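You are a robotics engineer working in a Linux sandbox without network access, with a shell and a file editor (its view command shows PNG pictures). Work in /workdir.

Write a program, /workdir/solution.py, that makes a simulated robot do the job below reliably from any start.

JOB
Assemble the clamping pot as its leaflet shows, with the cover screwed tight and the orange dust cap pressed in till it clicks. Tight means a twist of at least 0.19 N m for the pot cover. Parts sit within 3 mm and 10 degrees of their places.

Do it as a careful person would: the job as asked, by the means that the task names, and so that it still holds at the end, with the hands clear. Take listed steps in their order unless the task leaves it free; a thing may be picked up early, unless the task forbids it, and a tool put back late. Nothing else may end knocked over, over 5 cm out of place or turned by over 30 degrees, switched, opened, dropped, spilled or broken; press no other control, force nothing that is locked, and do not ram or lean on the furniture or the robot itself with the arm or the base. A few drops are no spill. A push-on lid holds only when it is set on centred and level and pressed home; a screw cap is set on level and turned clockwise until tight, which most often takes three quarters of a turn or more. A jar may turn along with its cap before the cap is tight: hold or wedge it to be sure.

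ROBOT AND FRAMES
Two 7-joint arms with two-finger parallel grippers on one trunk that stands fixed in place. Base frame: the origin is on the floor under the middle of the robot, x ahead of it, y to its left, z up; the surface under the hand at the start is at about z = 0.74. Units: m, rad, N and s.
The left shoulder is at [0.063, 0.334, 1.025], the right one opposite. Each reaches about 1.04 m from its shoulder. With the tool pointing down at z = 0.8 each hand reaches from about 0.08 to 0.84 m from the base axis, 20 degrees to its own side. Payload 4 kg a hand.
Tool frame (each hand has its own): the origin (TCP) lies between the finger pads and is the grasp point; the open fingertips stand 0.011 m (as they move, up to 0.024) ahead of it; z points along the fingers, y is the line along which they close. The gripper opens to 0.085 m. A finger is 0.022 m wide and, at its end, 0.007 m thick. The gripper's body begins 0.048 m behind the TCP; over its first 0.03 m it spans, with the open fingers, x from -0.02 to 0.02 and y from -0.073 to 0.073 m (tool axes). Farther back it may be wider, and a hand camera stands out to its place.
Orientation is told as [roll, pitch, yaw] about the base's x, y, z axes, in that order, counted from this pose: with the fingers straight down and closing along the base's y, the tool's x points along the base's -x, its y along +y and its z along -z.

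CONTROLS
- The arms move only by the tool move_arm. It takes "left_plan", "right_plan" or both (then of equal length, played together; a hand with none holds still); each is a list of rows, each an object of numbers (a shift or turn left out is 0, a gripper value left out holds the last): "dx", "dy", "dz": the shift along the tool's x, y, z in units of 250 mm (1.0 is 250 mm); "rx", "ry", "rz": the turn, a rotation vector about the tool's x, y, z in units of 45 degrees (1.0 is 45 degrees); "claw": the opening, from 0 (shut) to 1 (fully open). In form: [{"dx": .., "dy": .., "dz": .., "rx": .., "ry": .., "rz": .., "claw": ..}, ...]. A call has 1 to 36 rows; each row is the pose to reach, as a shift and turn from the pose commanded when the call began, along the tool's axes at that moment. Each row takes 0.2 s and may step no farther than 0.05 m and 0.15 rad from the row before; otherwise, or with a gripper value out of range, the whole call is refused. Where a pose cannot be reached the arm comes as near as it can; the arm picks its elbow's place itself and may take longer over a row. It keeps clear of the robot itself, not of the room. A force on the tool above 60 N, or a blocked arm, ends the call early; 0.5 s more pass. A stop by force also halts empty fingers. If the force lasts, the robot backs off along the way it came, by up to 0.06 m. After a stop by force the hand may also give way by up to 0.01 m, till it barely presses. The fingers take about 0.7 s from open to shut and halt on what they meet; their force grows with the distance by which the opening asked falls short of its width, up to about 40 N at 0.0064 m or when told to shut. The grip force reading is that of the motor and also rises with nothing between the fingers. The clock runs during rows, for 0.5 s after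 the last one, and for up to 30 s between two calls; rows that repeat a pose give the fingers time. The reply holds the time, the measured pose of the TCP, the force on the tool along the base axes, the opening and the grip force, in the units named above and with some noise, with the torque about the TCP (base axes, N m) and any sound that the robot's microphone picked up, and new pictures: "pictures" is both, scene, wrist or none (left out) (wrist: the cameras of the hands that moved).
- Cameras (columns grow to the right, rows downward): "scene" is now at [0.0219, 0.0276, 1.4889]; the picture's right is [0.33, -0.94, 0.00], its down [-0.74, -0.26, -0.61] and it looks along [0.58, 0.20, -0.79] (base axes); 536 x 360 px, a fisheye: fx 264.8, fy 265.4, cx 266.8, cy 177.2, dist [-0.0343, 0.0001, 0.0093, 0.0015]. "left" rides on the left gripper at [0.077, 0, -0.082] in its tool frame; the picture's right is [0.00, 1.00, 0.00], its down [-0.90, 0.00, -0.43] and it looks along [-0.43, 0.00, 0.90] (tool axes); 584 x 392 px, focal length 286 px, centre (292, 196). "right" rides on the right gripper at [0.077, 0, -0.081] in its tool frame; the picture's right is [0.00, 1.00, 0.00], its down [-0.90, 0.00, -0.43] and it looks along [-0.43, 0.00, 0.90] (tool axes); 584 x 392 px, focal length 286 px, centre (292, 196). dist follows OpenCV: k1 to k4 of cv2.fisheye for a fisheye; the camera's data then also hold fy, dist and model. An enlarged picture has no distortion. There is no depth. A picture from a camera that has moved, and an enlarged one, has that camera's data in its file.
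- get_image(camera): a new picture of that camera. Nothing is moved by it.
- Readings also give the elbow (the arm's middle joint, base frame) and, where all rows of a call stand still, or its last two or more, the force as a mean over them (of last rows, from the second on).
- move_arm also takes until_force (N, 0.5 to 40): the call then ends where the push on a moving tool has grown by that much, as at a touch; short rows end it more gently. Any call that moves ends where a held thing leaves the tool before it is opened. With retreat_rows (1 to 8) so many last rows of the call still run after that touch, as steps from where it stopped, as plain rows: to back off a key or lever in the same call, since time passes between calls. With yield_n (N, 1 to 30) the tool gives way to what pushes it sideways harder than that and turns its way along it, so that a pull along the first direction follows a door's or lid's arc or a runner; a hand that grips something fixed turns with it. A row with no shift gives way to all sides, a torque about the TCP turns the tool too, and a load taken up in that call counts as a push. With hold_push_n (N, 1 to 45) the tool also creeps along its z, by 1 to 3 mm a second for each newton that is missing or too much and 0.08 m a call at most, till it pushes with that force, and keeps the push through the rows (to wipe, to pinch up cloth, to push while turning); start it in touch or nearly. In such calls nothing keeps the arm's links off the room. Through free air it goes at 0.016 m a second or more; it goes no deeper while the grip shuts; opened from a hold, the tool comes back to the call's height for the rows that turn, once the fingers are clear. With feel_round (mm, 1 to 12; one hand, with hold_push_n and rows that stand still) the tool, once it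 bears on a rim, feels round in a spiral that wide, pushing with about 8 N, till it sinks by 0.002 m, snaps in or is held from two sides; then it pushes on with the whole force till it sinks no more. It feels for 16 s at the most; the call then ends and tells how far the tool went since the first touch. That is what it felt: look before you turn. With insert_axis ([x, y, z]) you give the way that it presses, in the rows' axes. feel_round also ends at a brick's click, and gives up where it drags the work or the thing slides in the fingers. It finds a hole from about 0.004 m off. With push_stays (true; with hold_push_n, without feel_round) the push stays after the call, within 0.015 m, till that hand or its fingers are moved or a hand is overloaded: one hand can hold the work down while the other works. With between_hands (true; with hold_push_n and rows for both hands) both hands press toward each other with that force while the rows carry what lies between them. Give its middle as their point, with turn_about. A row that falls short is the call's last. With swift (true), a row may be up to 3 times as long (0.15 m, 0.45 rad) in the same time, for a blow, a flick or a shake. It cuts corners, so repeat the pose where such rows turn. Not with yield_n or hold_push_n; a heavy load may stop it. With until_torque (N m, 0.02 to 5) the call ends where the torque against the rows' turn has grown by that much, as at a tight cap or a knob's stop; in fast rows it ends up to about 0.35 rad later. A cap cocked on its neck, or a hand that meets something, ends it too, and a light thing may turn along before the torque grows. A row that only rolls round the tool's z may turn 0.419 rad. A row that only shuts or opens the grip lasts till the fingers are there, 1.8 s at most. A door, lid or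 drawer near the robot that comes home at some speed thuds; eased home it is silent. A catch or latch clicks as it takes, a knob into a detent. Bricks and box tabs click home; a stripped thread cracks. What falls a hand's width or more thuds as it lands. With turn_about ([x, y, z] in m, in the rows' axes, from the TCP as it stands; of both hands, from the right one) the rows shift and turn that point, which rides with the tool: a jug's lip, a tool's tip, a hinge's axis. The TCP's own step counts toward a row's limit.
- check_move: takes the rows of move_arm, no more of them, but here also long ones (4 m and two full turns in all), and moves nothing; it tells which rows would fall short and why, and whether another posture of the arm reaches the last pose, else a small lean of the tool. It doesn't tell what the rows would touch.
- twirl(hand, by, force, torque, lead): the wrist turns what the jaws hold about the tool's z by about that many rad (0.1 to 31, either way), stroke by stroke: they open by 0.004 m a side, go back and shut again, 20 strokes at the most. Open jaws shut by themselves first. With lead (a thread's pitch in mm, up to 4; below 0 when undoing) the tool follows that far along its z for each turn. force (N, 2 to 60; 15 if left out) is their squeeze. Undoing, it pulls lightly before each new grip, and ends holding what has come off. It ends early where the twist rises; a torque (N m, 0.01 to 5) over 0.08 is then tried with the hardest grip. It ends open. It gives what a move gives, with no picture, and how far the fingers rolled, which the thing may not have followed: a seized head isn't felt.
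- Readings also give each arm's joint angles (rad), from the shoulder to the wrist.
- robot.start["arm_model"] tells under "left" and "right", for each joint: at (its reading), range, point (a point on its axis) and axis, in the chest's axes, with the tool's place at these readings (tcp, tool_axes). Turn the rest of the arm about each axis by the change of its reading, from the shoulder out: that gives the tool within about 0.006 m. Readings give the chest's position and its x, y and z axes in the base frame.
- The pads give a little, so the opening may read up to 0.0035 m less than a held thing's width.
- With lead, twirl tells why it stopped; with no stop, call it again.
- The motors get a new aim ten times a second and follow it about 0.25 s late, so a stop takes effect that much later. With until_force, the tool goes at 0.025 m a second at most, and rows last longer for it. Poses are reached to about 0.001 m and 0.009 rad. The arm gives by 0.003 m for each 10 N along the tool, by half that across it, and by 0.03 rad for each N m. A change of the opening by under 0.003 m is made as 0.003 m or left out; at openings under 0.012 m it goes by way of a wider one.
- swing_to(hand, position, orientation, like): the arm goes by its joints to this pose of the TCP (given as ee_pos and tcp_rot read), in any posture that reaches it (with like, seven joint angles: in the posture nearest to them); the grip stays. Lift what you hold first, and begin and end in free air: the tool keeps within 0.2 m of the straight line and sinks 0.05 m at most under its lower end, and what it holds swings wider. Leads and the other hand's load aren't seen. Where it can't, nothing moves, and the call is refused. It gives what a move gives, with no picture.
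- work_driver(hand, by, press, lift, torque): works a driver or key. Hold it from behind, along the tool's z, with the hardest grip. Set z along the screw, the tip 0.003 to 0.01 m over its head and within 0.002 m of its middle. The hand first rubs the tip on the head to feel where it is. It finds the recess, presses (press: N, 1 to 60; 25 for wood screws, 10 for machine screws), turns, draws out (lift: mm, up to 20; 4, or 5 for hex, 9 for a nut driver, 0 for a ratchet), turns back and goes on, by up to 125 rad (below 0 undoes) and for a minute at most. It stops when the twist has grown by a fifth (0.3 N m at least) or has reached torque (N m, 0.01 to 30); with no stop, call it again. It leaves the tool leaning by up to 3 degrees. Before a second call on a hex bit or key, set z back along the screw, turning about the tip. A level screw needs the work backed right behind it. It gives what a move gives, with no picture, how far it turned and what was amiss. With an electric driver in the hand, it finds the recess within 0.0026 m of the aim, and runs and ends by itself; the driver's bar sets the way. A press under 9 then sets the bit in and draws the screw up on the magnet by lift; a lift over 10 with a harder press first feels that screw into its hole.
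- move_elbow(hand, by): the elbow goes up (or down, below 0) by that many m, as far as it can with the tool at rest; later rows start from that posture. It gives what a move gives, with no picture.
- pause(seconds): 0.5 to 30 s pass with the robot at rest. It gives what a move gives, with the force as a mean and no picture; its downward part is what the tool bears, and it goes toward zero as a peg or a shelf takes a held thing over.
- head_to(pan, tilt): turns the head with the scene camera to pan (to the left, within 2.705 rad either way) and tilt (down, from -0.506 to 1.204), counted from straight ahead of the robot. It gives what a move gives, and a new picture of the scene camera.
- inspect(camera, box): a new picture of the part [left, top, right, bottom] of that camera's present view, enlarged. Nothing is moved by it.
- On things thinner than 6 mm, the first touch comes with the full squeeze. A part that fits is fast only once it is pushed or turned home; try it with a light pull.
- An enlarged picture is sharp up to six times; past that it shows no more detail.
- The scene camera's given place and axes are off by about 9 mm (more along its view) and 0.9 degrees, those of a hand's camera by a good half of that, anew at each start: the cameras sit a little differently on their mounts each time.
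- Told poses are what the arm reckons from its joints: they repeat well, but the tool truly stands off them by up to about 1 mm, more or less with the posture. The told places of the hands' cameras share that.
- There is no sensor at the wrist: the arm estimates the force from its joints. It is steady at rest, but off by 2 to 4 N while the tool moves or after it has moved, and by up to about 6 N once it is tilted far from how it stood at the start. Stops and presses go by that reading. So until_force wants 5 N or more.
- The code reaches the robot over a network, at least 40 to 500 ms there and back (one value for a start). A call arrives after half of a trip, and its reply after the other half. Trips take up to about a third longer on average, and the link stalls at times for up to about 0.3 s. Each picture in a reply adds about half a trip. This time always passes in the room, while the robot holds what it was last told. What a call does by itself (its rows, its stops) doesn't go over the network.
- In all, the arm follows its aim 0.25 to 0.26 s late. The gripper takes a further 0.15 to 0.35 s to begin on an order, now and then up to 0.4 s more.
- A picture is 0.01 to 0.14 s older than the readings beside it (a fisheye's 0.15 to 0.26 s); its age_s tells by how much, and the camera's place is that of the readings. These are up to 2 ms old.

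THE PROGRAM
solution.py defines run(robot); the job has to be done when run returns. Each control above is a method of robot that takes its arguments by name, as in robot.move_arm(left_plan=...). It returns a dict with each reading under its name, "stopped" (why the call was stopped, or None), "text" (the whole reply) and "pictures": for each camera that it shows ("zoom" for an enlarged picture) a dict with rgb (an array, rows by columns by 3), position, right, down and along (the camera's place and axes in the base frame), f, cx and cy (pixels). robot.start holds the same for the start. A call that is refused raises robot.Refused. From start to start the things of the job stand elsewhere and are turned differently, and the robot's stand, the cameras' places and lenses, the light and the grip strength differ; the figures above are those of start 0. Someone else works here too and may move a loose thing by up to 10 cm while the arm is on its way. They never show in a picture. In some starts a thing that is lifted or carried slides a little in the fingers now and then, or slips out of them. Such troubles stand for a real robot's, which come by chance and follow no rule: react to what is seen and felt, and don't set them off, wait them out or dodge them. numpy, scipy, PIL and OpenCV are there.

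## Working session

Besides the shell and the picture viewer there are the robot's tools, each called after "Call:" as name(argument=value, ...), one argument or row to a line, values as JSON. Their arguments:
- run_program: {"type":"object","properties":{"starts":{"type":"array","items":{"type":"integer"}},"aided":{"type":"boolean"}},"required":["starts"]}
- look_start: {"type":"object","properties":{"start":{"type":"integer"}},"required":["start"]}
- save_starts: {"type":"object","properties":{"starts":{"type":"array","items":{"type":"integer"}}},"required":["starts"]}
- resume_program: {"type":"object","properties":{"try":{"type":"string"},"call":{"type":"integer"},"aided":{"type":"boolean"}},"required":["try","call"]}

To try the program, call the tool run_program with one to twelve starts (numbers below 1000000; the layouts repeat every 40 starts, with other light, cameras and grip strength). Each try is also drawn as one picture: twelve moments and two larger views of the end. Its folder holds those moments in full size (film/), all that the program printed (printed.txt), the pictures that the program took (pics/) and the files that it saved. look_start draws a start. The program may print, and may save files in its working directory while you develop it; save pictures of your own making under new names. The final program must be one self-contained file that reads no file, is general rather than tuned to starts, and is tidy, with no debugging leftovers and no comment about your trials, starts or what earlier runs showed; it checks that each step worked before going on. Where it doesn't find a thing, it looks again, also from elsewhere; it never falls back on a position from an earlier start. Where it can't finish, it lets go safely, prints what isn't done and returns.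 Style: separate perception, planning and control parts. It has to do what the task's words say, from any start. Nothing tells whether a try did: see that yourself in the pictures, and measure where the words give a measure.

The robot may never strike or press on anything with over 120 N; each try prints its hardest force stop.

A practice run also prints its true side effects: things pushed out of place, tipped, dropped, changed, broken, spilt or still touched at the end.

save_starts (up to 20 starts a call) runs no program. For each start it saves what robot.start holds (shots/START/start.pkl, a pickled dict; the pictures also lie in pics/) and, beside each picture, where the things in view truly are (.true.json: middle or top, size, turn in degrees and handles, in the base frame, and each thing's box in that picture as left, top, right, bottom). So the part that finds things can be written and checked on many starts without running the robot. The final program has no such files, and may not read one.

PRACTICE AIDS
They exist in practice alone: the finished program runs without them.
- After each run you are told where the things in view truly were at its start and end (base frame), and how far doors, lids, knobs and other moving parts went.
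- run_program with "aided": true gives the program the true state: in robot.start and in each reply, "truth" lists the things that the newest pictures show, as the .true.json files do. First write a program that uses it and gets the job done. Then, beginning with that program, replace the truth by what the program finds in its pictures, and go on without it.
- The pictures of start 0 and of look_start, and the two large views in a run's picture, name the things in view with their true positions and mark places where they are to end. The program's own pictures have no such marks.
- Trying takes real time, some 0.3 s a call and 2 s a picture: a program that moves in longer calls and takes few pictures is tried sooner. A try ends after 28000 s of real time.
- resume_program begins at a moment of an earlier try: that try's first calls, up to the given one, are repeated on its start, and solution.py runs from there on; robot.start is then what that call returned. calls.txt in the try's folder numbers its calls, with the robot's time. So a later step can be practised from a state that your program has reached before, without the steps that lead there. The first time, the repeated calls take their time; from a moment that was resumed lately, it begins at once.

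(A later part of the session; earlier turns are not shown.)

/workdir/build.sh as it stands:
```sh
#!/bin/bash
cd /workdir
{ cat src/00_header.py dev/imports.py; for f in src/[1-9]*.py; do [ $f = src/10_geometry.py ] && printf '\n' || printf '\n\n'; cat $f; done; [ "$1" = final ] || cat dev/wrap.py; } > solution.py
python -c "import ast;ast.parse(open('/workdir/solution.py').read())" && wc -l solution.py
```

```bash
cd /workdir && cat src/30_planning.py
```

```text
# ======================================================================================
# Planning: reach, clearance, grips and ways
# ======================================================================================

UPPER_ARM, FOREARM, WRIST_TO_TCP = 0.4208, 0.3143, 0.3095
FULL_OPENING = 0.085
FINGER_HALF_WIDTH = 11 * MM


class Reach:
    """What one arm can do with its elbow up."""

    def __init__(self, shoulder):
        self.shoulder = shoulder

    def azimuth(self, point):
        return bearing(point - self.shoulder)

    def posture(self, tool):
        """Distance from shoulder to wrist, and the three wrist angles, for a pose of the tool."""
        span = tool.p - WRIST_TO_TCP * tool.axis - self.shoulder
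        stretch = float(np.linalg.norm(span))
        droop = np.arccos(np.clip((stretch**2 + FOREARM**2 - UPPER_ARM**2) / (2 * stretch * FOREARM), -1, 1))
        slope = np.arcsin(span[2] / stretch) - droop
        forearm = np.cos(slope) * heading(bearing(span)) + np.sin(slope) * UP
        hinge, level = unit(cross(forearm, tool.axis)), heading(bearing(span) + np.pi / 2)
        swivel = np.arctan2(cross(level, hinge) @ forearm, level @ hinge)
        roll = np.arctan2(cross(hinge, tool.R[:, 1]) @ tool.axis, -tool.R[:, 1] @ hinge)
        return stretch, swivel, np.arccos(np.clip(forearm @ tool.axis, -1, 1)), roll

    def strain(self, tool, headroom=0.07):
        """How awkward it is to hold a pose and to rise from it; infinite where that can't be done."""
        _, swivel, bend, roll = self.posture(tool)
        wrist = tool.p - WRIST_TO_TCP * tool.axis - self.shoulder
        stretch = np.linalg.norm(wrist + UP * headroom)
        if not (0.28 < np.hypot(*wrist[:2]) and stretch < 0.722 and 0.35 < bend < 1.85 and abs(roll) < 2.55):
            return np.inf
        return 20 * max(stretch - 0.68, 0) + 0.12 * roll**2 + 0.3 * swivel**2 + (np.inf if abs(swivel) > 1.9 else 0)


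def tip_ahead(width):
    """How far the fingertips stand ahead of the TCP at an opening."""
    return np.sqrt(0.05715**2 - (width / 2 - 0.0055) ** 2) - 0.0326


# Cross sections of a finger (mm): distance from its tip, thickness, half width.
FINGER = [(0, 7.2, 11), (2.5, 7.4, 11), (5, 7.8, 11), (7.5, 10.5, 11), (10, 13.5, 11), (14, 15.5, 11),
          (20, 16.5, 11), (28, 18, 12), (38, 22, 13), (48, 32, 14), (58, 34, 20)]
# Cross sections of the body, the wrist and the camera (mm, tool axes): half sides, z and middle.
HAND_BODY = [((20, 73), -48, (0, 0)), ((40, 73), -78, (0, 0)), ((42, 48), -120, (0, 0)), ((47, 47), -170, (0, 0)),
             ((50, 50), -230, (0, 0)), ((65, 65), -310, (0, 0)), ((22, 28), -74, (80, 0)), ((26, 28), -112, (86, 0))]


@cache
def hand_points(opening, grip):
    """Points on the hand, in the tool's axes, as it closes from `opening` to `grip`."""
    sections = [rectangle(half, z, at, 7)[0] for half, z, at in HAND_BODY]
    for back, thickness, half_width in FINGER:
        for side in (-1, 1):
            at = 0, side * (opening / MM + thickness) / 2
            sections.append(rectangle((half_width, thickness / 2), tip_ahead(grip) / MM - back, at, 4)[0])
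    return np.vstack(sections)


def clearance(solids, tools, points, enough):
    """For each pose of the tool, the room (up to `enough`) round points that ride with it.

    All that lies under a solid counts as solid, so a pose with room can be reached from straight
    above. Room above a solid counts double, as heights are known best and felt for.
    """
    world = np.array([tool.apply(points) for tool in tools])
    room = np.minimum(2 * (world[..., 2].min(1) - TABLE_TOP), enough)
    lowest, middle = world[..., 2].min(0), world.mean((0, 1))
    spread = np.linalg.norm((world - middle)[..., :2], axis=-1).max(0)
    for solid in solids:
        near = world[:, (lowest < solid.high + enough) & (spread + enough > solid.aside(middle))]
        if near.size:
            aside, above = solid.aside(near), 2 * (near[..., 2] - solid.high)
            apart = np.hypot(np.maximum(aside, 0), np.maximum(above, 0)) + np.minimum(np.maximum(aside, above), 0)
            room = np.minimum(room, apart.min(1))
    return room


class Grip(NamedTuple):
    """A way to hold a part: the poses of the tool that give it, and what speaks against it."""

    cost: float
    opening: float
    tools: list


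class Move(NamedTuple):
    """One arm takes a part at `pick` and lets it go at `goal`, with the tool at `place`."""

    merit: float
    arm: "Arm"
    seen: Sighting
    opening: float
    pick: Pose
    place: Pose
    goal: Pose
    final: bool = False


YAWS = np.arange(36) * np.pi / 18
PITCHES = np.arange(-5, 6) * 0.15
LEAST_ROOM = 0.7 * MM
STEEP_PITCH = np.radians(60)
LOW_SIGHT = np.radians(66)


def openings(part):
    """Openings before a grip, with their costs."""
    margins = [(0, 10), (1.0, 6), (2.0, 4)] if part.small else [(0, 15), (1.2, 8)]
    return [(cost, part.grip + margin * MM) for cost, margin in margins]


def grips_from_above(seen):
    """Grips across a part whose axis points more or less up, cheapest first."""
    part, pose = seen.part, seen.pose
    upright = Pose(pose.p, turn(arc_between(UP, pose.axis * np.sign(pose.axis[2]))))
    yaws = YAWS if seen.way_in is None else bearing(seen.way_in) + np.array([0, np.pi])
    asides = (0, 3, -3, 6, -6, 8, -8, 10, -10) if part.small else (0,)
    priced = []
    for (cost, opening), (tips, shallow), pitch, aside in product(openings(part), part.tips.items(), PITCHES, asides):
        lowest_corner = tips * MM - (FINGER_HALF_WIDTH - aside * MM * np.sign(pitch)) * abs(np.sin(pitch))
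        off_middle = abs((-tips if part is BALL else 4) * np.sin(pitch) - aside)
        if lowest_corner > part.ledge + 0.4 * MM and off_middle < 8.2:
            priced.append((cost + shallow + 5 * abs(pitch) + 0.2 * off_middle, opening, tips, pitch, aside))
    for cost, opening, tips, pitch, aside in sorted(priced):
        back = Pose([aside * MM, 0, -tip_ahead(part.grip)])
        yield Grip(cost, opening, [upright @ Pose(UP * tips * MM, attitude(yaw, pitch)) @ back for yaw in yaws])


def grips_of_lying(seen):
    """Grips straight down on a lying spring, cheapest first."""
    yaws = bearing(seen.pose.axis) + np.array([0, np.pi])
    choices = product(openings(SPRING), (-3, -1), (0, 0.2, -0.2, 0.4, -0.4), (0, 5, -5, 10, -10))
    priced = [(cost + 0.6 * (tips + 3) + 5 * abs(pitch) + 0.15 * abs(aside), opening, tips, pitch, aside)
              for (cost, opening), tips, pitch, aside in choices]
    for cost, opening, tips, pitch, aside in sorted(priced):
        back = Pose([aside * MM, 0, -tip_ahead(SPRING.grip)])
        yield Grip(cost, opening, [Pose(seen.pose.p + UP * tips * MM, attitude(yaw, pitch)) @ back for yaw in yaws])


def grips_to_raise(seen):
    """Slanting grips on one end of a lying spring, from which the hand can stand it on the other."""
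    corner = Pose([FINGER_HALF_WIDTH, 0, -tip_ahead(SPRING.grip)])
    yaws = bearing(seen.pose.axis) + np.array([0, np.pi])
    tools = [Pose(seen.pose.p + 5 * MM * heading(yaw) - 4.3 * MM * UP, attitude(yaw, STEEP_PITCH)) for yaw in yaws]
    yield Grip(0.0, SPRING.grip + 10 * MM, [tool @ corner for tool in tools])


def goal_poses(seen, pick, target):
    """The poses that a part gripped at `pick` may take at a target, turned about the vertical."""
    axis = seen.pose.axis
    if seen.part is SPRING and axis @ pick.axis > 0:
        axis = -axis
    axes = turn(arc_between(axis, target.axis)) @ seen.pose.R
    if target.tilt > np.pi / 4:
        flat = turn(UP * (bearing(target.axis) - bearing(seen.pose.axis))) @ seen.pose.R
        return [Pose(target.p, turn(UP * yaw) @ flat) for yaw in (0, np.pi)]
    if seen.part is CAGE:
        return [Pose(target.p, turn(UP * yaw) @ target.R) for yaw in YAWS[::12]]
    return [Pose(target.p, turn(UP * yaw) @ axes) for yaw in YAWS]


def plan_transfer(bench, arms, seen, target, grips):
    """The best move that takes a part to a target with one of these grips, or None."""
    solids, part, best = bench.solids(without=seen), seen.part, None
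    if seen.way_in is not None:
        solids += placed(solids, Pose(seen.way_in))

    def rate(arm, tools, points, enough, effort):
        merits = np.array([-arm.reach.strain(tool) - effort(tool) for tool in tools])
        able = np.flatnonzero(np.isfinite(merits))
        if len(able):
            room = clearance(solids, [tools[k] for k in able], points, enough)
            merits[able] += np.where(room < LEAST_ROOM, -np.inf, (room - enough) / MM)
        return merits

    arms = [arm for arm in arms if max(gap(arm.reach.shoulder, p) for p in (seen.pose.p, target.p)) < 0.92]
    for grip in grips(seen):
        if best and best.merit > -grip.cost - 0.5:
            break
        points = hand_points(grip.opening, part.grip)
        for arm in arms:
            picks = rate(arm, grip.tools, points, 4 * MM, lambda tool: 0.25 * angle_between(arm.aim.R, tool.R) + 0.8 * arm.parked)
            for k in np.argsort(-picks)[: 8 if part is CAGE else 1]:
                if not np.isfinite(picks[k]):
                    break
                pick = grip.tools[k]
                goals, hold = goal_poses(seen, pick, target), seen.pose.inverse() @ pick
                parting = hand_points(parting_width(part), part.grip)
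                places = rate(arm, [goal @ hold for goal in goals], parting, 3 * MM,
                              lambda tool: 0.1 * angle_between(pick.R, tool.R))
                merit, goal = picks[k] + places.max() - grip.cost, goals[places.argmax()]
                if np.isfinite(merit) and (best is None or merit > best.merit):
                    best = Move(merit, arm, seen, grip.opening, pick, goal @ hold, goal)
    return best


def parting_width(part):
    """How far the fingers open to let a part go."""
    return part.grip + (6 if part.small else 10) * MM


def free_spots(bench, arms, seen):
    """Places on the board with room round them and in reach of both arms, best first."""
    x, y = np.meshgrid(np.arange(-0.15, 0.1, 0.02), np.arange(-0.28, 0.29, 0.02))
    spots = bench.base.apply(np.stack([x.ravel(), y.ravel(), 0 * x.ravel()], axis=1))
    slab, *solids = bench.solids(without=seen)
    room = np.min([-slab.aside(spots) + 0.01] + [solid.aside(spots) for solid in solids], axis=0) - seen.part.radius
    far = np.max([np.linalg.norm((spots - arm.reach.shoulder)[:, :2], axis=1) for arm in arms], axis=0)
    merits = np.minimum(room, 0.05) - 0.4 * np.maximum(far - 0.67, 0) - 0.02 * np.linalg.norm(spots - seen.pose.p, axis=1)
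    chosen = []
    for k in np.argsort(-merits):
        if len(chosen) < 6 and room[k] > 0.012 and all(gap(spots[k], spot) > 0.05 for spot in chosen):
            chosen.append(spots[k])
    return chosen


def plan_set_aside(bench, arms, seen, grips, seat=None):
    """A move that stands a part on a free spot, from which one more can take it to a given seat."""
    for spot in free_spots(bench, arms, seen):
        move = plan_transfer(bench, arms, seen, Pose(spot + UP * seen.part.half_height), grips)
        if move and (seat is None or plan_onward(bench, arms, seen, move.goal, seat)):
            return move
    return None


def plan_onward(bench, arms, seen, pose, seat):
    """The move to the seat that would follow once a part stands at `pose`."""
    there = Sighting(seen.part, pose)
    return plan_transfer(bench.with_moved(seen, there), arms, there, seat, grips_from_above)


def plan_raising(bench, arms, seen, seat):
    """A move that stands a lying spring up, or first lays it where there is room for that."""
    if abs(seen.pose.p[2] - SPRING.radius - BOARD_TOP) < 2 * MM and seen.pose.tilt > 1.5:
        move = plan_set_aside(bench, arms, seen, grips_to_raise, seat)
        if move and move.merit > -6:
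            return move
    for spot in free_spots(bench, arms, seen):
        options = []
        for yaw in YAWS[:18:2]:
            there = Sighting(SPRING, Pose(spot + UP * SPRING.radius, turn(np.pi / 2 * heading(yaw))))
            raising = plan_set_aside(bench.with_moved(seen, there), arms, there, grips_to_raise)
            if raising and raising.merit > -5:
                options.append((raising.merit, there.pose))
        for _, pose in sorted(options, key=lambda option: -option[0]):
            move = plan_transfer(bench, arms, seen, pose, grips_of_lying)
            if move:
                return move
    return None


def plan_next_move(bench, arms, seen, seat):
    """The next move on a part's way to its seat; that may be to clear another part off it."""
    others = sorted((other for other in bench.loose if other is not seen), key=lambda other: gap(other.pose.p, seen.pose.p))
    riders = bench.riders(seen)
    if not riders:
        if seen.lies:
            move = plan_raising(bench, arms, seen, seat)
        else:
            move = plan_transfer(bench, arms, seen, seat, grips_from_above)
            if move is None or move.merit < -5:
                relay = plan_set_aside(bench, arms, seen, grips_from_above, seat)
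                if relay and (move is None or relay.merit > move.merit + 2):
                    return relay
            move = move and move._replace(final=True)
        if move:
            return move
    for other in riders or others:
        if gap(other.pose.p, seen.pose.p) < other.part.radius + seen.part.radius + 0.025:
            move = plan_raising(bench, arms, other, None) if other.lies else plan_set_aside(bench, arms, other, grips_from_above)
            if move:
                return move
    return None


def tool_for(goal, tool, held, part):
    """The pose of the tool nearest in attitude to `tool` that brings a held part to its goal."""
    axes = turn(arc_between(tool.R @ held.axis, goal.axis)) @ tool.R
    if part is CAGE:
        axes = turn(UP * wrap(goal.yaw - bearing(axes @ held.R[:, 0]), 2 * np.pi / 3)) @ axes
    return Pose(goal.p - axes @ held.p, axes)


def plan_view(arm, solids, point, distance, yaw, slant, pitch):
    """A pose of the tool from which its camera sees a point, `slant` short of the tool's axis, or None.

    The tool leans where the point is far or near, and keeps farther off where things are in the way.
    """
    points = hand_points(FULL_OPENING, FULL_OPENING)
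    for farther, lean in product((0, 0.03, 0.06), sorted(np.arange(-8, 13) * 0.06, key=abs)):
        axes = turn(-lean * heading(arm.reach.azimuth(point) + np.pi / 2)) @ attitude(yaw, pitch)
        sight = axes @ [-np.sin(slant), 0, np.cos(slant)]
        tool = Pose(point - (distance + farther) * sight - axes @ arm.mount.p, axes)
        if np.isfinite(arm.reach.strain(tool, 0.02)) and clearance(solids, [tool], points, 0.02)[0] > 0.015:
            return tool
    return None


def plan_low_view(arms, solids, point, yaw):
    """An arm and a pose of its tool from which its camera sees a point from low down, looking towards `yaw`."""
    points, options = hand_points(FULL_OPENING, FULL_OPENING), []
    sight = np.sin(LOW_SIGHT) * heading(yaw) - np.cos(LOW_SIGHT) * UP
    for arm, lean, aside, twist in product(arms, np.arange(0.2, 1.1, 0.15), (-0.8, -0.4, 0, 0.4, 0.8), YAWS[::2]):
        axes = turn(-lean * heading(yaw + aside + np.pi / 2)) @ attitude(twist)
        column, row = arm.lens.pixels(sight @ axes @ arm.mount.R) / arm.lens.size
        if 0.17 < column < 0.83 and 0.17 < row < 0.45:
            for distance in (0.22, 0.26, 0.3, 0.35):
                tool = Pose(point - distance * sight - axes @ arm.mount.p, axes)
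                options.append((arm.reach.strain(tool) + 10 * distance + 0.5 * arm.parked, arm, tool))
    for cost, arm, tool in sorted(options, key=lambda option: option[0]):
        if np.isfinite(cost) and clearance(solids, [tool], points, 0.02)[0] > 0.015:
            return arm, tool
    return None


def raised_clear(solids, tool, points, room, least):
    """The pose straight above `tool`, by `least` or more, at which the points have this much room."""
    above = [tool.raised(rise) for rise in np.arange(least, 0.15, 2 * MM)]
    clear = clearance(solids, above, points, room) >= room
    return above[np.argmax(clear)] if clear.any() else above[0]


def between(reach, start, goal, step):
    """Poses from start to goal at most `step` apart, turning the way round that the wrist allows."""
    (lean_from, yaw_from), (lean_to, yaw_to) = lean_and_yaw(start.R), lean_and_yaw(goal.R)

    def line(spin):
        swing = abs(spin) + np.linalg.norm(lean_to - lean_from)
        count = int(np.ceil(max(np.linalg.norm(goal.p - start.p) / step, swing / 0.14, 1)))
        return [
            Pose(start.p + k * (goal.p - start.p), turn(lean_from + k * (lean_to - lean_from)) @ attitude(yaw_from + k * spin))
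            for k in np.arange(1, count + 1) / count
        ]

    spin = wrap(yaw_to - yaw_from)
    roll = np.unwrap([reach.posture(pose)[3] for pose in [start] + line(spin)])[-1]
    return line(spin + wrap(roll) - roll)


def least_heights(solids, tools, points, aside, above):
    """For each pose of the tool, the lowest height at which points that ride with it pass over all solids."""
    world = np.array([tool.apply(points) for tool in tools])
    ground = np.full(world.shape[:2], TABLE_TOP)
    for solid in solids:
        ground = np.maximum(ground, np.where(solid.aside(world) < aside, solid.high, 0))
    return np.array([tool.p[2] for tool in tools]) + (ground + above - world[..., 2]).max(1)


def plan_route(reach, solids, start, goal, points, step, above):
    """Poses along a low way from start to goal, on which the points stay well above all solids.

    The way bends towards the robot where it would else have to climb.
    """
    options = []
    for bend in (0, 0.06, 0.12, 0.18):
        corners = [start, start.shifted([-bend, 0, 0]), goal.shifted([-bend, 0, 0]), goal] if bend else [start, goal]
        way = [start] + [pose for a, b in zip(corners, corners[1:]) for pose in between(reach, a, b, step)]
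        needed = np.maximum(least_heights(solids, way, points, 0.01 + step / 2, above), min(start.p[2], goal.p[2]))
        climb = max(needed.max() - max(start.p[2], goal.p[2]) - 0.04, 0)
        needed[[0, -1]] = np.maximum(needed[[0, -1]], [start.p[2], goal.p[2]])
        rows = np.arange(len(way))
        heights = (needed - 0.7 * step * abs(rows - rows[:, None])).max(1)
        options.append((climb + bend / 10, [pose.at_height(z) for pose, z in zip(way, heights)]))
        if not climb:
            break
    way = min(options, key=lambda option: option[0])[1]
    return between(reach, start, way[0], step / 2) + way + between(reach, way[-1], goal, step / 2)
```

```bash
cd /workdir && cat src/40_control.py dev/wrap.py dev/imports.py
```

```text
# ======================================================================================
# Control: one arm with its gripper and camera
# ======================================================================================


class Setback(Exception):
    """A step went wrong in a way that allows another try."""


class Unfinished(Exception):
    """The job can't be brought to its end."""


class Arm:
    """Moves an arm in the bench's coordinates, which differ from its own by a small offset."""

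    def __init__(self, robot, side):
        self.robot, self.side, self.reading = robot, side, robot.start
        self.sign = 1.0 if side == "left" else -1.0
        self.offset, self.skew = np.zeros(3), Pose()
        self.aim, self.parked, self.heard = self.pose, False, ""
        chest = Pose(robot.start["chest position"], np.transpose(robot.start["chest axes"]))
        self.reach = Reach(chest.apply(robot.start["arm_model"][side]["point"][1]))
        self.lens = View(robot.start["pictures"][side])
        self.mount = self.pose.inverse() @ self.lens.camera
        rest = self.reach.shoulder + [0.27, 0.23 * self.sign, 0.0]
        self.rest = Pose(rest, attitude(self.reach.azimuth(rest) + np.pi))

    def read(self, name):
        return self.reading[f"{self.side}_{name}"]

    @property
    def pose(self):
        axes = Rotation.from_euler("xyz", self.read("tcp_rot")).as_matrix() @ POINTING_DOWN
        return Pose(self.read("ee_pos") - self.offset, axes)

    @property
    def width(self):
        return self.read("width")

    def call(self, control, **arguments):
        """Runs one of the robot's controls and keeps its readings."""
        try:
            self.reading, self.parked = getattr(self.robot, control)(**arguments), False
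        except self.robot.Refused as refusal:
            raise Setback(f"{control} was refused: {refusal}") from refusal
        self.heard += self.reading.get("heard", "")
        return self.reading["stopped"]

    def play(self, poses, width=None, **options):
        """Takes the tool through poses, one a row. Returns why it was stopped, or None."""
        while poses:
            rows = []
            for pose in poses[:36]:
                step = self.aim.inverse() @ pose
                spin = Rotation.from_matrix(step.R).as_rotvec()
                if np.linalg.norm(spin) > 2.9:
                    break
                row = dict(zip(("dx", "dy", "dz", "rx", "ry", "rz"), np.r_[step.p / 0.25, spin / (np.pi / 4)].tolist()))
                rows.append(row if width is None else {**row, "claw": float(min(width / FULL_OPENING, 1.0))})
            stopped = self.call("move_arm", **{f"{self.side}_plan": rows}, **options)
            self.aim, poses = poses[len(rows) - 1], poses[len(rows) :]
            if stopped:
                self.aim = self.pose
                if "left the tool" in stopped:
                    raise Setback("the part slipped out of the fingers")
                return stopped
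            astray = np.linalg.norm(self.aim.p - self.pose.p) > 0.012 or angle_between(self.aim.R, self.pose.R) > 0.06
            if astray and not options:
                self.aim = self.pose
                raise Setback(f"the {self.side} arm fell short")
        return None

    def follow(self, poses, width=None):
        """Goes through free air from pose to pose and comes to rest at the last."""
        stopped = self.play(poses + poses[-1:] * 2, width)
        if stopped:
            raise Setback(f"the {self.side} arm was {stopped}")
        self.aim = self.pose

    def go(self, goal, step=0.01, width=None):
        self.follow(between(self.reach, self.aim, goal, step), width)

    def home_in(self, goal):
        """Makes up for what is left between the tool and a goal close by."""
        for _ in range(3):
            error = self.pose.inverse() @ goal
            if np.linalg.norm(error.apply([0, 0, 0.03]) - [0, 0, 0.03]) < 0.3 * MM and angle_between(error.R, np.eye(3)) < 0.01:
                break
            self.go(goal)

    def feel_to(self, z, step, force):
        """Takes the tool straight down or up to a height, unless a force holds it. Returns whether one does."""
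        line = self.aim
        for _ in range(4):
            before = self.aim.p[2]
            if not self.play(between(self.reach, self.aim, line.at_height(z), step), until_force=force):
                return False
            self.aim = line.at_height(self.pose.p[2])
            if abs(before - self.aim.p[2]) < 0.4 * MM:
                break
        return True

    def set_fingers(self, width):
        """Opens or shuts the fingers where they are, without pressing up or down."""
        self.play([self.aim.at_height(self.pose.p[2])] * 3, width)

    def twirl(self, by, torque):
        """Turns a threaded part until the twist rises to a torque. Returns how far, or None if it doesn't rise."""
        rolled, lead = 0.0, float(np.sign(by)) * THREAD_PITCH_MM
        while rolled < abs(by):
            stopped = self.call("twirl", hand=self.side, by=float(np.clip(by, -12, 12)), force=30, torque=torque, lead=lead)
            self.aim = self.pose
            rolled += max(abs(self.reading["fingers rolled"]), 2.0)
            if stopped:
                return rolled if "torque asked for" in stopped else None
        return None

    def rise(self, by, step=0.01):
        self.go(self.aim.raised(by), step)

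    def park(self):
        """Brings the empty hand to rest beside the robot, with the arm in its plain posture."""
        joints = [-self.sign * self.reach.azimuth(self.rest.p), 0.0, 0.0, 2.0, 0.0, 1.1, 0.0]
        orientation = Rotation.from_matrix(self.rest.R @ POINTING_DOWN).as_euler("xyz")
        position = self.rest.p + self.offset
        self.call("swing_to", hand=self.side, position=position.tolist(), orientation=orientation.tolist(), like=joints)
        self.aim, self.parked = self.pose, True

    def look(self, point, field):
        """An enlarged picture that spans `field` across at a point."""
        seen = (self.pose @ self.mount @ self.skew).local(point)
        half = np.clip(field / 2 * self.lens.focal[0] / seen[2], self.lens.size[0] / 12, self.lens.size[0] / 2)
        half = half * self.lens.size / self.lens.size[0]
        middle = np.clip(self.lens.pixels(seen), half, self.lens.size - half)
        box = np.r_[middle - half, middle + half].astype(int).tolist()
        view = View(self.robot.inspect(camera=self.side, box=box)["pictures"]["zoom"])
        view.camera = (view.camera @ self.skew).shifted(-self.offset)
        return view


# ---- development logging
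import builtins as _b, pickle as _pk, traceback as _tb, time as _time
_LOG=open('log.txt','w'); _VIEWS=[]; _STATE={'job':None,'n':0,'set':[]}
def _say(*a):
    j=_STATE['job']; t=max(x.reading['clock'] for x in j.arms) if j else 0
    _b.print('%6.1f #%d'%(t,_STATE['n']),*a,file=_LOG,flush=True)
def print(*a):
    _say('>>',*a)
    if not str(a[0]).startswith('Done'): _STATE['set'].append(str(a[0])[:110])
def _r(x,n=1): return np.round(np.array(x,float)*1000,n).tolist()
def _ps(p,rel=True):
    b=_STATE['job'].bench.base.p if rel else 0
    return '%s t%.0f y%.0f'%(_r(p.p-b),np.degrees(p.tilt),np.degrees(p.yaw))
def _hook(owner,name,after):
    f=getattr(owner,name) if owner else globals()[name]
    def g(*a,**k):
        r=f(*a,**k)
        try: after(r,*a,**k)
        except Exception: _say('LOGFAIL',_tb.format_exc())
        return r
    setattr(owner,name,g) if owner else globals().__setitem__(name,g)
class _Robot:
    def __init__(s,r): s.r=r; s.start=r.start; s.Refused=r.Refused
    def __getattr__(s,n):
        def g(**k):
            _STATE['n']+=1; o=getattr(s.r,n)(**k)
            if n=='inspect': _STATE['truth']=o.get('truth')
            h=[l for l in o['text'].split('\n') if l.startswith(('heard','fingers rolled')) or 'since the first' in l]
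            if h or (o.get('stopped') and 'force on the tool changed' not in o['stopped']): _say('   ',n,(o.get('stopped') or '')[:110],h,o.get('heard',''))
            return o
        return g
def _look(v,arm,point,field):
    _VIEWS.append(dict(n=_STATE['n'],jpg=cv2.imencode('.png',v.rgb.clip(0,255).astype(np.uint8))[1],cam=(v.camera.p,v.camera.R),focal=v.focal,middle=v.middle,side=arm.side,tool=(arm.pose.p,arm.pose.R),width=arm.width,truth=_STATE.get('truth'),items=[])); v.rec=_VIEWS[-1]
_NAMES={SPRING:'die spring',PISTON:'pot piston',CAGE:'ball cage',BALL:'steel ball',COVER:'pot cover',CAP:'dust cap'}
def _true(v,part,pose):
    T=v.rec['truth'] or []; c=[t for t in T if t['name']==_NAMES[part]]
    if not c or 'B' not in _STATE: return ''
    off=np.r_[(_STATE['B']-_STATE['job'].bench.base.p)[:2],0]; t=min(c,key=lambda t:np.linalg.norm(t['centre']-pose.p))
    return 'ERR%s tilt%s'%(_r(pose.p+off-t['centre']),t['tilt'])
def _item(v,part,pose): v.rec['items'].append((part.name,pose.p,pose.R))
_hook(Arm,'look',_look)
def _upd(r,bench,v,level=0):
    for s in r: _item(v,s.part,s.pose)
    _say('  see',' '.join('%s%s%s q%.1f'%(s.part.name[:3],_r(s.pose.p-bench.base.p,0 if len(r)>5 else 1),'t%.0f'%np.degrees(s.pose.tilt) if s.pose.tilt>.05 else '',s.quality) for s in r).replace('.0,',',').replace('.0]',']').replace(', ',','))
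_hook(Bench,'update',_upd)
_hook(None,'calibrate',lambda r,V,P:_say('cal',len(V),_r(r[0].p),_r(Rotation.from_matrix(r[0].R).as_rotvec()),_ps(r[1],0),'yaw %.4f q%.2f'%(r[1].yaw,r[2])))
def _meas(r,a,b,bench,seen): _item(b,r.part,r.pose); _say('  measure',r.part.name,_ps(r.pose),'d',_r(r.pose.p-seen.pose.p),'q%.2f'%r.quality,_true(b,r.part,r.pose))
_hook(None,'measure',_meas)
def _slip(v,part,tool,held):
    T=v.rec['truth'] or []; c=[t for t in T if t['name']==_NAMES[part]]; v.rec['held']=(part.name,held.p,held.R)
    if not c or 'B' not in _STATE: return ''
    off=np.r_[(_STATE['B']-_STATE['job'].bench.base.p)[:2],0]; p=(tool@held).p; t=min(c,key=lambda t:np.linalg.norm(t['centre']-p))
    return 'TRUEd%s'%_r(tool.local(t['centre']-off)-held.p)
def _hand(r,v,part,tool,held): _item(v,part,tool@r[0]); _say('  inhand d',_r(r[0].p-held.p),'rot %.1f'%np.degrees(angle_between(r[0].R,held.R)),'q%.2f'%r[1],_true(v,part,tool@r[0]),_slip(v,part,tool,held))
_hook(None,'measure_in_hand',_hand)
_hook(None,'find_tucked_ball',lambda r,v,b,p:_say('  tucked',r and (_ps(r.pose),round(r.quality,2),_true(v,BALL,r.pose))))
_hook(Job,'close_in',lambda m,*a:_say('MOVE',m.seen.part.name,m.arm.side,'final' if m.final else 'aside','merit %.1f open %.0f'%(m.merit,m.opening*1000),'pick',_ps(m.pick),'place',_ps(m.place)))
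_hook(Arm,'feel_to',lambda r,arm,z,step,force:_say('  feel',r,'dz %.1f'%((arm.pose.p[2]-z)*1000),'dxy',_r((arm.pose.p-arm.aim.p)[:2]),'F',np.round(arm.read('ft_force')).tolist()))
_hook(Arm,'home_in',lambda r,arm,g:np.linalg.norm(arm.pose.p-g.p)>.0004 and _say('  home',_r(arm.pose.p-g.p),'%.3f'%angle_between(arm.pose.R,g.R)))
_hook(Arm,'set_fingers',lambda r,arm,w:_say('  fingers %.1f -> %.1f'%(w*1000,arm.width*1000)))
_hook(Arm,'park',lambda r,arm:_say('park',arm.side,np.round(arm.read('joint angles'),2).tolist()))
_hook(Job,'empty_seats',lambda r,*a:_say('  empty',len(r)))
_hook(Job,'prepare',lambda r,j:_say('board yaw %.4f'%j.bench.base.yaw,'offset',_r(j.arms[1].offset)))
_hook(None,'height_over',lambda r,v,part,seat:_say('  height',r and round(r*1000,1),_true(v,part,seat)))
_init=Job.__init__
def _ini(s,r): _init(s,r); _STATE['job']=s
Job.__init__=_ini
_Set=Setback.__init__
def _seti(s,*a):
    _Set(s,*a); j=_STATE['job']; _say('   !',a[0],'q',np.round(j.arm.read('joint angles'),2).tolist(),'at',_r(j.arm.pose.p,0))
Setback.__init__=_seti
_run=run
def run(robot):
    for t in robot.start.get('truth',[]):
        if t['name']=='clamping pot base': _STATE['B']=np.array(t['centre'])
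    try: _run(_Robot(robot))
    except Exception: _say(_tb.format_exc()); _STATE['set'].append('CRASH '+_tb.format_exc()[-300:])
    _pk.dump(_VIEWS,open('views.pkl','wb')); _say('end cpu %.0f'%_time.process_time())
    _b.print('; '.join(_STATE['set'])[-500:] or 'clean')
from contextlib import suppress
from functools import cache, cached_property
from itertools import product
from typing import NamedTuple

import cv2
import numpy as np
from scipy.spatial.transform import Rotation
```

```bash
cd /workdir && cat src/50_job.py
```

```text
# ======================================================================================
# The job
# ======================================================================================

# Where the hands' cameras look for parts, in the base's axes: first over the board, then round it.
NEAR_SPOTS = [(0.06, -0.2), (-0.11, -0.2), (-0.03, 0.0), (-0.11, 0.23), (0.07, 0.23)]
FAR_SPOTS = [(0.17, 0.2), (0.05, 0.4), (-0.12, 0.4), (-0.2, 0.2), (-0.2, -0.1), (-0.05, -0.36), (0.12, -0.05)]
# Where they look, from low down and in which direction, for a ball that has rolled under something.
LOW_SPOTS = [(0.19, 0.24, 0.0), (0.19, 0.17, 0.3), (0.2, 0.3, -0.5), (0.2, 0.1, 0.5), (0.2, 0.22, 0.4), (0.22, 0.37, 0.0)]
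SAFE_HEIGHT = TABLE_TOP + 0.09
TIGHT_TORQUE = 0.35


class Job:
    """Assembles the pot step by step, checking each step by touch and by eye."""

    def __init__(self, robot):
        self.robot = robot
        self.arms = [Arm(robot, "right"), Arm(robot, "left")]
        self.arm, self.bench = self.arms[0], None
        self.load = None

    # ---- Getting about

    def use(self, arm):
        """Makes an arm the working one; the other goes out of the way."""
        if arm is not self.arm:
            self.withdraw()
            self.arm = arm

    def withdraw(self):
        if not self.arm.parked:
            if self.bench:
                self.travel(self.arm.rest, FULL_OPENING)
            self.arm.park()

    def outline(self, width):
        """Points on the working hand and on what it holds."""
        points = hand_points(round(width, 3), round(width, 3))
        return points if self.load is None else np.vstack([points, self.load.pose.apply(self.load.part.surface)])

    def travel(self, goal, width=None):
        """Takes the working hand to a pose over the top of everything known."""
        arm, solids = self.arm, self.bench.solids()
        points = np.vstack([self.outline(arm.width), self.outline(width or arm.width)])
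        step, above = (0.025, 0.012) if self.load or gap(arm.aim.p, goal.p) < 0.1 else (0.038, 0.05)
        arm.follow(plan_route(arm.reach, solids, arm.aim, goal, points, step, above), width)

    # ---- Looking

    def view(self, point, field, distance, yaw=None, slant=0.25, pitch=0.25):
        """Takes the working hand's camera over a point and returns its picture."""
        yaw = self.arm.reach.azimuth(point) + np.pi if yaw is None else yaw
        tool = plan_view(self.arm, self.bench.solids(), point, distance, yaw, slant, pitch)
        if tool is None:
            raise Setback(f"the {self.arm.side} camera can't be brought over {np.round(point, 2)}")
        self.travel(tool, FULL_OPENING)
        return self.arm.look(point, field)

    def nearest_arm(self, point):
        return min(self.arms, key=lambda arm: gap(arm.reach.shoulder, point) + 0.04 * arm.parked)

    def survey(self, point):
        """Takes a wide look at the loose parts round a point."""
        self.use(self.nearest_arm(point))
        view = self.view(np.r_[point[:2], BOARD_TOP], 0.40, 0.35, yaw=np.pi)
        self.bench.update(view)
        return view

    def look_down(self, point, part):
        """Takes a close look from straight above; returns it with the parts of a kind that it shows."""
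        view = self.view(point, 0.18, 0.2 + part.half_height)
        fresh = self.bench.update(view, point[2] - part.half_height)
        return view, sorted((seen for seen in fresh if seen.part is part), key=lambda seen: gap(seen.pose.p, point))

    def look_under(self, point, yaw):
        """Looks from low down for a ball that is hidden from above, and returns it or None."""
        plan = plan_low_view(self.arms, self.bench.solids(), point, yaw)
        if plan is None:
            return None
        self.use(plan[0])
        self.travel(plan[1], FULL_OPENING)
        seen = find_tucked_ball(self.arm.look(point, 0.2), self.bench, point)
        return seen and find_tucked_ball(self.arm.look(seen.pose.p, 0.09), self.bench, seen.pose.p)

    def search(self, part):
        """The loose parts of a kind, looked for all over the bench if none is known."""
        base = self.bench.base
        spots = [base.apply([*spot, 0]) for spot in NEAR_SPOTS + FAR_SPOTS]
        low_spots = [(base.apply([x, y, 0]), base.yaw + yaw) for x, y, yaw in LOW_SPOTS if part is BALL]
        while not any(seen.part is part for seen in self.bench.loose):
            if spots:
                with suppress(Setback):
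                    self.survey(spots.pop(0))
            elif low_spots:
                self.bring_out(self.look_under(*low_spots.pop(0)))
            else:
                raise Unfinished(f"no loose {part.name} is to be found")
        return [seen for seen in self.bench.loose if seen.part is part]

    # ---- Getting ready

    def prepare(self):
        """Finds the board, sets both hands' cameras right on the base and looks over the parts."""
        for arm in self.arms:
            arm.park()
        for pan, tilt in [(-0.1, 0.85), (0.3, 0.85), (-0.5, 0.85), (0.0, 0.6), (0.0, 1.1), (0.8, 0.8), (-0.9, 0.8)]:
            scene = View(self.robot.head_to(pan=pan, tilt=tilt)["pictures"]["scene"])
            rough = find_board(scene)
            if rough:
                break
        else:
            raise Unfinished("the board is not to be found")
        self.bench = Bench(rough, find_leaflet(scene, rough))
        bases, views = [], []
        for arm in self.arms:
            bases.append(self.attempt(lambda: self.calibrate(arm)))
            self.bench.base = Pose(bases[0].p, self.bench.base.R)
            arm.offset = bases[-1].p - bases[0].p
            arm.aim = arm.pose
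            for spot in NEAR_SPOTS:
                if (spot[1] > 0) == (arm.side == "left"):
                    views.append(self.attempt(lambda: self.survey(self.bench.base.apply([*spot, 0]))))
        self.bench.base, _ = fit_pose(views, BOARD, self.bench.base, [0, 0, 0, 0, 0, 0.03], 6 * MM)

    def calibrate(self, arm):
        """Corrects an arm's camera and returns where that arm finds the base."""
        self.use(arm)
        arm.skew, views, poses = Pose(), [], []
        boss = self.bench.base.p + UP * 22 * MM
        for field, distance, twist, slant, pitch in [(0.3, 0.28, 0, 0.25, 0.25), (0.2, 0.2, 0, 0.25, 0.25),
                                                     (0.18, 0.19, -1.9, 0.45, 0), (0.18, 0.18, 0, 0.45, 0),
                                                     (0.18, 0.19, 1.9, 0.45, 0)]:
            view = self.view(boss, field, distance, arm.reach.azimuth(boss) + np.pi + twist, slant, pitch)
            pose = find_base(view, self.bench.base)
            if pose:
                boss = boss if views else view.along_ray(pose.p + UP * 22 * MM, boss[2])
                views.append(view)
                poses.append(pose)
        if len(views) < 4:
            raise Setback("the base is not seen clearly")
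        arm.skew, base, quality = calibrate(views, poses)
        if quality < 0.6:
            raise Setback("the views of the base disagree")
        return base

    # ---- Moving one part

    def bring(self, part, seat):
        """Makes one move towards a loose part's being in a seat. Returns whether it was put there."""
        known = sorted(self.search(part), key=lambda seen: (seen.lies, gap(seen.pose.p, seat.p)))
        moves = (plan_next_move(self.bench, self.arms, seen, seat) for seen in known)
        move = next(filter(None, moves), None)
        seen = move.seen if move and move.seen.part is part else known[0]
        self.use(move.arm if move else self.nearest_arm(seen.pose.p))
        from_above, found = self.look_down(seen.pose.p, part)
        if not found:
            self.bench.loose = [other for other in self.bench.loose if other is not seen]
            self.survey(seen.pose.p)
            raise Setback(f"the {part.name} is no longer where it was")
        if gap(found[0].pose.p, seen.pose.p) > 0.03:
            from_above, found = self.look_down(found[0].pose.p, part)
        move = self.close_in(found[0] if found else seen, seat, from_above)
        self.take(move)
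        self.put(move)
        return move.final

    def close_in(self, seen, seat, from_above):
        """Hovers over the part to be moved next until a look from there confirms the plan."""
        earlier = None
        for _ in range(4):
            move = plan_next_move(self.bench, [self.arm] if earlier and earlier.final else self.arms, seen, seat)
            if move is None:
                raise Setback(f"there is no way to take the {seen.part.name}")
            if earlier and move.arm is self.arm and move.seen is earlier.seen:
                if angle_between(move.pick.R, earlier.pick.R) < 0.4 and gap(move.pick.p, earlier.pick.p) < 0.012:
                    return move
            if move.arm is not self.arm:
                self.use(move.arm)
                from_above = self.view(move.seen.pose.p, 0.18, 0.2 + move.seen.part.half_height)
            part, points = move.seen.part, hand_points(move.opening, move.opening)
            self.travel(raised_clear(self.bench.solids(), move.pick, points, 0.02, 0.04), move.opening)
            close_up = self.arm.look(move.seen.pose.p + UP * 0.6 * part.half_height, 0.045 + 3 * part.radius)
            measured = measure(from_above, close_up, self.bench, move.seen)
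            if measured.quality < 0.35:
                raise Setback(f"the {part.name} doesn't look as it did from above")
            move.seen.pose, earlier = measured.pose, move
        raise Setback(f"no steady plan to take the {seen.part.name}")

    def bring_out(self, seen):
        """Takes a part that was seen under an overhang, if one was, to a free spot on the board."""
        move = seen and plan_set_aside(self.bench, self.arms, seen, grips_from_above)
        if move:
            self.use(move.arm)
            self.travel(move.pick.shifted(-seen.way_in).raised(0.04), move.opening)
            self.take(move)
            self.put(move)

    def take(self, move):
        """Grips the part of a move and lifts it clear; under an overhang the fingers go in and out level."""
        arm, part, tucked = self.arm, move.seen.part, move.seen.way_in is not None
        entry = move.pick.shifted(-move.seen.way_in) if tucked else move.pick
        above = raised_clear(self.bench.solids(), entry, hand_points(move.opening, part.grip), 8 * MM, 0.008)
        arm.go(above.at_height(arm.aim.p[2]), width=move.opening)
        arm.go(above)
        arm.home_in(above)
        arm.feel_to(entry.p[2], 2 * MM, 7)
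        if arm.pose.p[2] > entry.p[2] + 2 * MM:
            raise Setback(f"the fingers met something over the {part.name}")
        if tucked:
            arm.go(move.pick, step=3 * MM)
        arm.set_fingers(0.0)
        closed_to, held = arm.width, between_pads(arm.pose.inverse() @ move.seen.pose)
        missed = abs(closed_to - part.grip) > 3 * MM
        if missed:
            arm.set_fingers(move.opening)
        if tucked:
            arm.go(entry.raised(2 * MM), step=3 * MM)
        if missed:
            raise Setback(f"the fingers closed to {closed_to / MM:.0f} mm on the {part.name}")
        self.bench.remove(move.seen)
        self.load = Sighting(part, held)
        self.lift(0.015)

    def lift(self, by):
        """Lifts the load, but lets it go if it holds fast."""
        part = self.load.part
        if self.arm.feel_to(self.arm.aim.p[2] + by, 4 * MM, 12):
            self.let_go()
            raise Setback(f"the {part.name} holds fast")

    def put(self, move):
        """Carries the held part to the goal of a move and lets it go there."""
        part = self.load.part
        for _ in range(3):
            place = self.hover_over(move.goal, move.place)
            if self.lower_to(place, feel_round=move.final and part is not BALL):
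                break
            self.lift(0.012)
        else:
            raise Setback(f"the {part.name} doesn't go into its place")
        self.let_go()

    def hover_over(self, goal, place):
        """Holds the load just over its goal, as it now sits in the fingers; returns where the tool must go."""
        arm, part, solids = self.arm, self.load.part, self.bench.solids()
        place = tool_for(goal, place, self.load.pose, part)
        self.travel(raised_clear(solids, place, self.outline(part.grip), 0.014, 0.008))
        for _ in range(3):
            if arm.width < part.grip - 4 * MM:
                raise Setback(f"the {part.name} slipped out of the fingers")
            view = arm.look((arm.pose @ self.load.pose).p + UP * 0.5 * part.half_height, 0.035 + 3 * part.radius)
            held, quality = measure_in_hand(view, part, arm.pose, self.load.pose)
            slid = np.linalg.norm(held.p - self.load.pose.p) + 0.02 * angle_between(held.R, self.load.pose.R)
            if quality > 0.35:
                self.load.pose = held
            place = tool_for(goal, place, self.load.pose, part)
            above = raised_clear(solids, place, self.outline(part.grip), 0.008, 0.005)
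            if slid < 1.5 * MM or quality <= 0.35:
                break
            self.travel(above.raised(0.003))
        arm.home_in(above)
        return place

    def lower_to(self, place, feel_round):
        """Lowers the load until it rests. Returns whether it got as deep as it should."""
        arm, part, z = self.arm, self.load.part, place.p[2]
        if arm.aim.p[2] > z + 0.02 and not arm.feel_to(z + 0.0125, 3 * MM, 7):
            arm.home_in(place.raised(0.0125))
        beyond = 0.0 if part is BALL else 3 * MM
        arm.feel_to(z - beyond, 1.2 * MM, 6)
        if arm.pose.p[2] > z + 2.5 * MM and feel_round:
            arm.play([arm.aim] * 2, hold_push_n=8, feel_round=4)
            arm.aim = arm.pose
            arm.feel_to(z - beyond, 1.2 * MM, 6)
        return arm.pose.p[2] < z + 2.5 * MM

    def let_go(self):
        """Opens the fingers a little and draws them off the part."""
        arm, part = self.arm, self.load.part
        self.bench.loose.append(Sighting(part, arm.pose @ self.load.pose))
        self.load = None
        arm.set_fingers(parting_width(part))
        arm.rise(0.03, step=0.006)

    def recover(self):
        """After a setback: puts down what is still held, or looks where it fell, and frees the hand."""
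        arm = self.arm
        if self.load and arm.width > self.load.part.grip - 4 * MM:
            held = Sighting(self.load.part, arm.pose @ self.load.pose)
            goal = Pose(free_spots(self.bench, [arm], held)[0] + UP * held.part.half_height, held.pose.R)
            goal = goal if held.lies else Pose(goal.p, turn(arc_between(held.pose.axis * np.sign(held.pose.axis[2]), UP)) @ goal.R)
            self.lower_to(self.hover_over(goal.at_height(BOARD_TOP + held.part.stance(goal.R)), arm.aim), False)
            self.let_go()
        elif self.load:
            self.load = None
            arm.rise(0.03)
            self.survey(arm.pose.p)
        elif not arm.parked and arm.aim.p[2] < SAFE_HEIGHT + 0.03:
            arm.rise(0.04)

    def attempt(self, step, tries=4):
        """Runs a step, and runs it again after a setback."""
        for _ in range(tries):
            try:
                return step()
            except Setback as setback:
                reason = str(setback)
                print(f"Setback: {reason}")
                with suppress(Setback):
                    self.recover()
        raise Unfinished(reason)

    # ---- The steps of the leaflet

    def empty_seats(self, part, seats):
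        """Looks into the pot and returns the seats in which no such part sits as it should."""
        self.bench.fitted = [seen for seen in self.bench.fitted if seen.part is not part]
        _, found = self.look_down(np.mean([seat.p for seat in seats], axis=0), part)
        empty = []
        for seat in seats:
            sitting = [seen for seen in found if sits_in(seen, seat)]
            if sitting:
                self.bench.loose.remove(sitting[0])
                self.bench.fitted.append(Sighting(part, Pose(sitting[0].pose.p, seat.R if part is not CAGE else turn(UP * sitting[0].pose.yaw)).at_height(seat.p[2])))
            else:
                empty.append(seat)
        return empty

    def fit(self, part, seats, drop=0.0):
        """Fills seats with parts of one kind, each let go from `drop` above its seat."""
        empty = seats
        check = any(seen.part is part and gap(seen.pose.p, self.bench.base.p) < 0.035 for seen in self.bench.loose)
        for _ in range(5 * len(seats) + 4):
            if check:
                empty = self.attempt(lambda: self.empty_seats(part, seats))
            if not empty:
                return
            check = self.attempt(lambda: self.bring(part, empty[0].raised(drop)), tries=6)
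        raise Unfinished(f"the {part.name} doesn't stay in its place")

    def fit_springs(self):
        self.fit(SPRING, [self.bench.base @ seat for seat in SPRING_SEATS])

    def fit_piston(self):
        self.fit(PISTON, [self.bench.base @ PISTON_SEAT])

    def fit_cage(self):
        self.fit(CAGE, [self.bench.base @ CAGE_SEAT])

    def fit_balls(self):
        cage = next(seen.pose for seen in self.bench.fitted if seen.part is CAGE)
        self.fit(BALL, [cage @ seat for seat in BALL_SEATS], drop=5 * MM)

    def screw_on_cover(self):
        self.fit(COVER, [self.bench.base @ COVER_SET_ON])
        self.attempt(self.tighten)

    def stand_over(self, tips, width):
        """Brings the upright hand's fingertips to a point on the pot's axis, from above."""
        self.use(self.nearest_arm(tips))
        tool = Pose(tips + UP * tip_ahead(width), attitude(self.arm.reach.azimuth(tips) + np.pi))
        self.travel(tool.raised(0.025), width + 0.014 * (width > 0))
        self.arm.home_in(tool.raised(0.016))
        self.arm.feel_to(tool.p[2], 2 * MM, 7)

    def height_over(self, part, seat):
        """Draws the hand off a part and looks how high that stands over its seat."""
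        self.arm.rise(0.03)
        self.arm.set_fingers(FULL_OPENING)
        return height_over(self.arm.look(seat.p + UP * 0.7 * part.half_height, 0.035 + 3 * part.radius), part, seat)

    def tighten(self):
        """Turns the cover, which is set on, until it is tight; a cocked one is turned back."""
        seat, tips = self.bench.base @ COVER_SEAT, self.bench.base.apply(COVER_SET_ON.p + UP * 24 * MM)
        self.stand_over(tips, COVER.grip)
        rolled = self.arm.twirl(36.0, TIGHT_TORQUE)
        self.arm.set_fingers(COVER.grip + 0.014)
        height = self.height_over(COVER, seat)
        if rolled is None:
            raise Setback("the cover doesn't get tight")
        if rolled < 4 * np.pi if height is None else height > 2.5 * MM:
            self.stand_over(tips, COVER.grip)
            self.arm.twirl(-rolled - 1.0, 2 * TIGHT_TORQUE)
            self.arm.set_fingers(COVER.grip + 0.014)
            raise Setback("the cover jams before it is down")
        next(seen for seen in self.bench.fitted if seen.part is COVER).pose = seat

    def press_in_cap(self):
        for arm in self.arms:
            arm.heard = ""
        self.fit(CAP, [self.bench.base @ CAP_SET_IN])
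        self.attempt(self.press)

    def press(self):
        """Presses the dust cap, which is set in, with the shut fingertips until it clicks."""
        seat = self.bench.base @ CAP_SEAT
        self.stand_over(seat.p + UP * (CAP.half_height + 3 * MM), 0.0)
        self.arm.play(between(self.arm.reach, self.arm.aim, self.arm.aim.raised(-0.022), 0.7 * MM), until_force=22)
        self.arm.go(self.arm.aim.at_height(self.arm.pose.p[2] + 3 * MM))
        height = self.height_over(CAP, seat)
        if not any("snap" in arm.heard for arm in self.arms) and (height is None or height > 0.6 * MM):
            raise Setback("the dust cap doesn't click in")

    def finish(self):
        """Leaves nothing in the hands, and the hands clear of the work."""
        with suppress(Setback):
            self.recover()
        with suppress(Setback):
            self.withdraw()


def run(robot):
    job = Job(robot)
    steps = [
        ("find the base on its board", job.prepare),
        ("put the four springs into the base", job.fit_springs),
        ("put the piston on the post", job.fit_piston),
        ("put the cage on the piston", job.fit_cage),
        ("put the three balls into the cage", job.fit_balls),
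        ("screw the cover tight", job.screw_on_cover),
        ("press the dust cap in", job.press_in_cap),
    ]
    try:
        while steps:
            steps[0][1]()
            print(f"Done: {steps.pop(0)[0]}.")
    except (Unfinished, Setback) as reason:
        print(f"Not done: {'; '.join(name for name, _ in steps)} ({reason}).")
    job.finish()
```

```bash
cd /workdir && ./build.sh && cat dev/rv.py && cat dev/ed.py && ls runs | tail -20
```

```text
1935 solution.py
"""load views.pkl of a run"""
import sys,os,pickle,glob; sys.path.insert(0,'/workdir'); sys.path.insert(0,'/workdir/dev')
for _f in ['/workdir/dev/imports.py']+sorted(glob.glob('/workdir/src/[1-9]*.py')):
    exec(compile(open(_f).read(),_f,'exec'))
from logm import mont
PARTS={p.name:p for p in (SPRING,PISTON,CAGE,BALL,COVER,CAP)}
NAMES={SPRING:'die spring',PISTON:'pot piston',CAGE:'ball cage',BALL:'steel ball',COVER:'pot cover',CAP:'dust cap'}
def rundir(r):
    if os.path.isdir(r): return r
    a,b=r.split('_'); return '/workdir/runs/%03d_start%s'%(int(a),b)
def load(r):
    out={}
    for d in pickle.load(open(rundir(r)+'/views.pkl','rb')):
        v=View.__new__(View); v.camera=Pose(*d['cam']); v.focal=d['focal']; v.middle=d['middle']; v.fisheye=None
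        v.rgb=cv2.imdecode(d['jpg'],1).astype(np.float32); v.size=np.array(v.rgb.shape[1::-1]); v.d=d; v.tool=Pose(*d['tool']); out[d['n']]=v
    return out
def overlay(view,items,sc=1,im=None,col=(0,0,255)):
    if im is None: im=cv2.resize(np.clip(view.rgb,0,255).astype(np.uint8)[...,::-1],None,fx=sc,fy=sc,interpolation=cv2.INTER_CUBIC)
    for shape,pose in items:
        for u in (view.project(pose.apply(shape.outline(pose,view.camera.p)[0]))+.5)*sc-.5:
            if abs(u).max()<5000: cv2.circle(im,(int(u[0]*16),int(u[1]*16)),12,col,-1,cv2.LINE_AA,4)
    return im
if __name__=='__main__':
    cols,sc=int(sys.argv[1]),float(sys.argv[2]); ims=[];lab=[]; plain='-p' in sys.argv
    for a in sys.argv[3:]:
        if a=='-p': continue
        if '_' in a: V=load(a); r=a; continue
        v=V[int(a)]; ims.append(overlay(v,[] if plain else [(PARTS[n],Pose(p,R)) for n,p,R in v.d['items']],sc)); lab.append(r+' '+a)
    mont(ims,cols,'/workdir/v/a.png',1.0,lab)
def sub(p,a,b):
    p='/workdir/'+p; s=open(p).read(); assert s.count(a)==1,(p,s.count(a),a); open(p,'w').write(s.replace(a,b))
def cut(p,a,z,b):
    """replace from the start of a up to (not including) z; z=None: to the end"""
    p='/workdir/'+p; s=open(p).read(); assert s.count(a)==1,(p,s.count(a),a); i=s.index(a); j=len(s) if z is None else s.index(z,i+1)
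    open(p,'w').write(s[:i]+b+s[j:])
G,K,V,F,P,C,J,W='src/10_geometry.py','src/15_kit.py','src/20_vision.py','src/25_finding.py','src/30_planning.py','src/40_control.py','src/50_job.py','dev/wrap.py'
022_start14
022_start17
022_start18
022_start19
022_start7
022_start9
023_start12
023_start9
024_start12
024_start9
025_start12
026_start129
026_start132
026_start49
026_start52
026_start89
026_start92
027_start12
027_start7
027_start9
```

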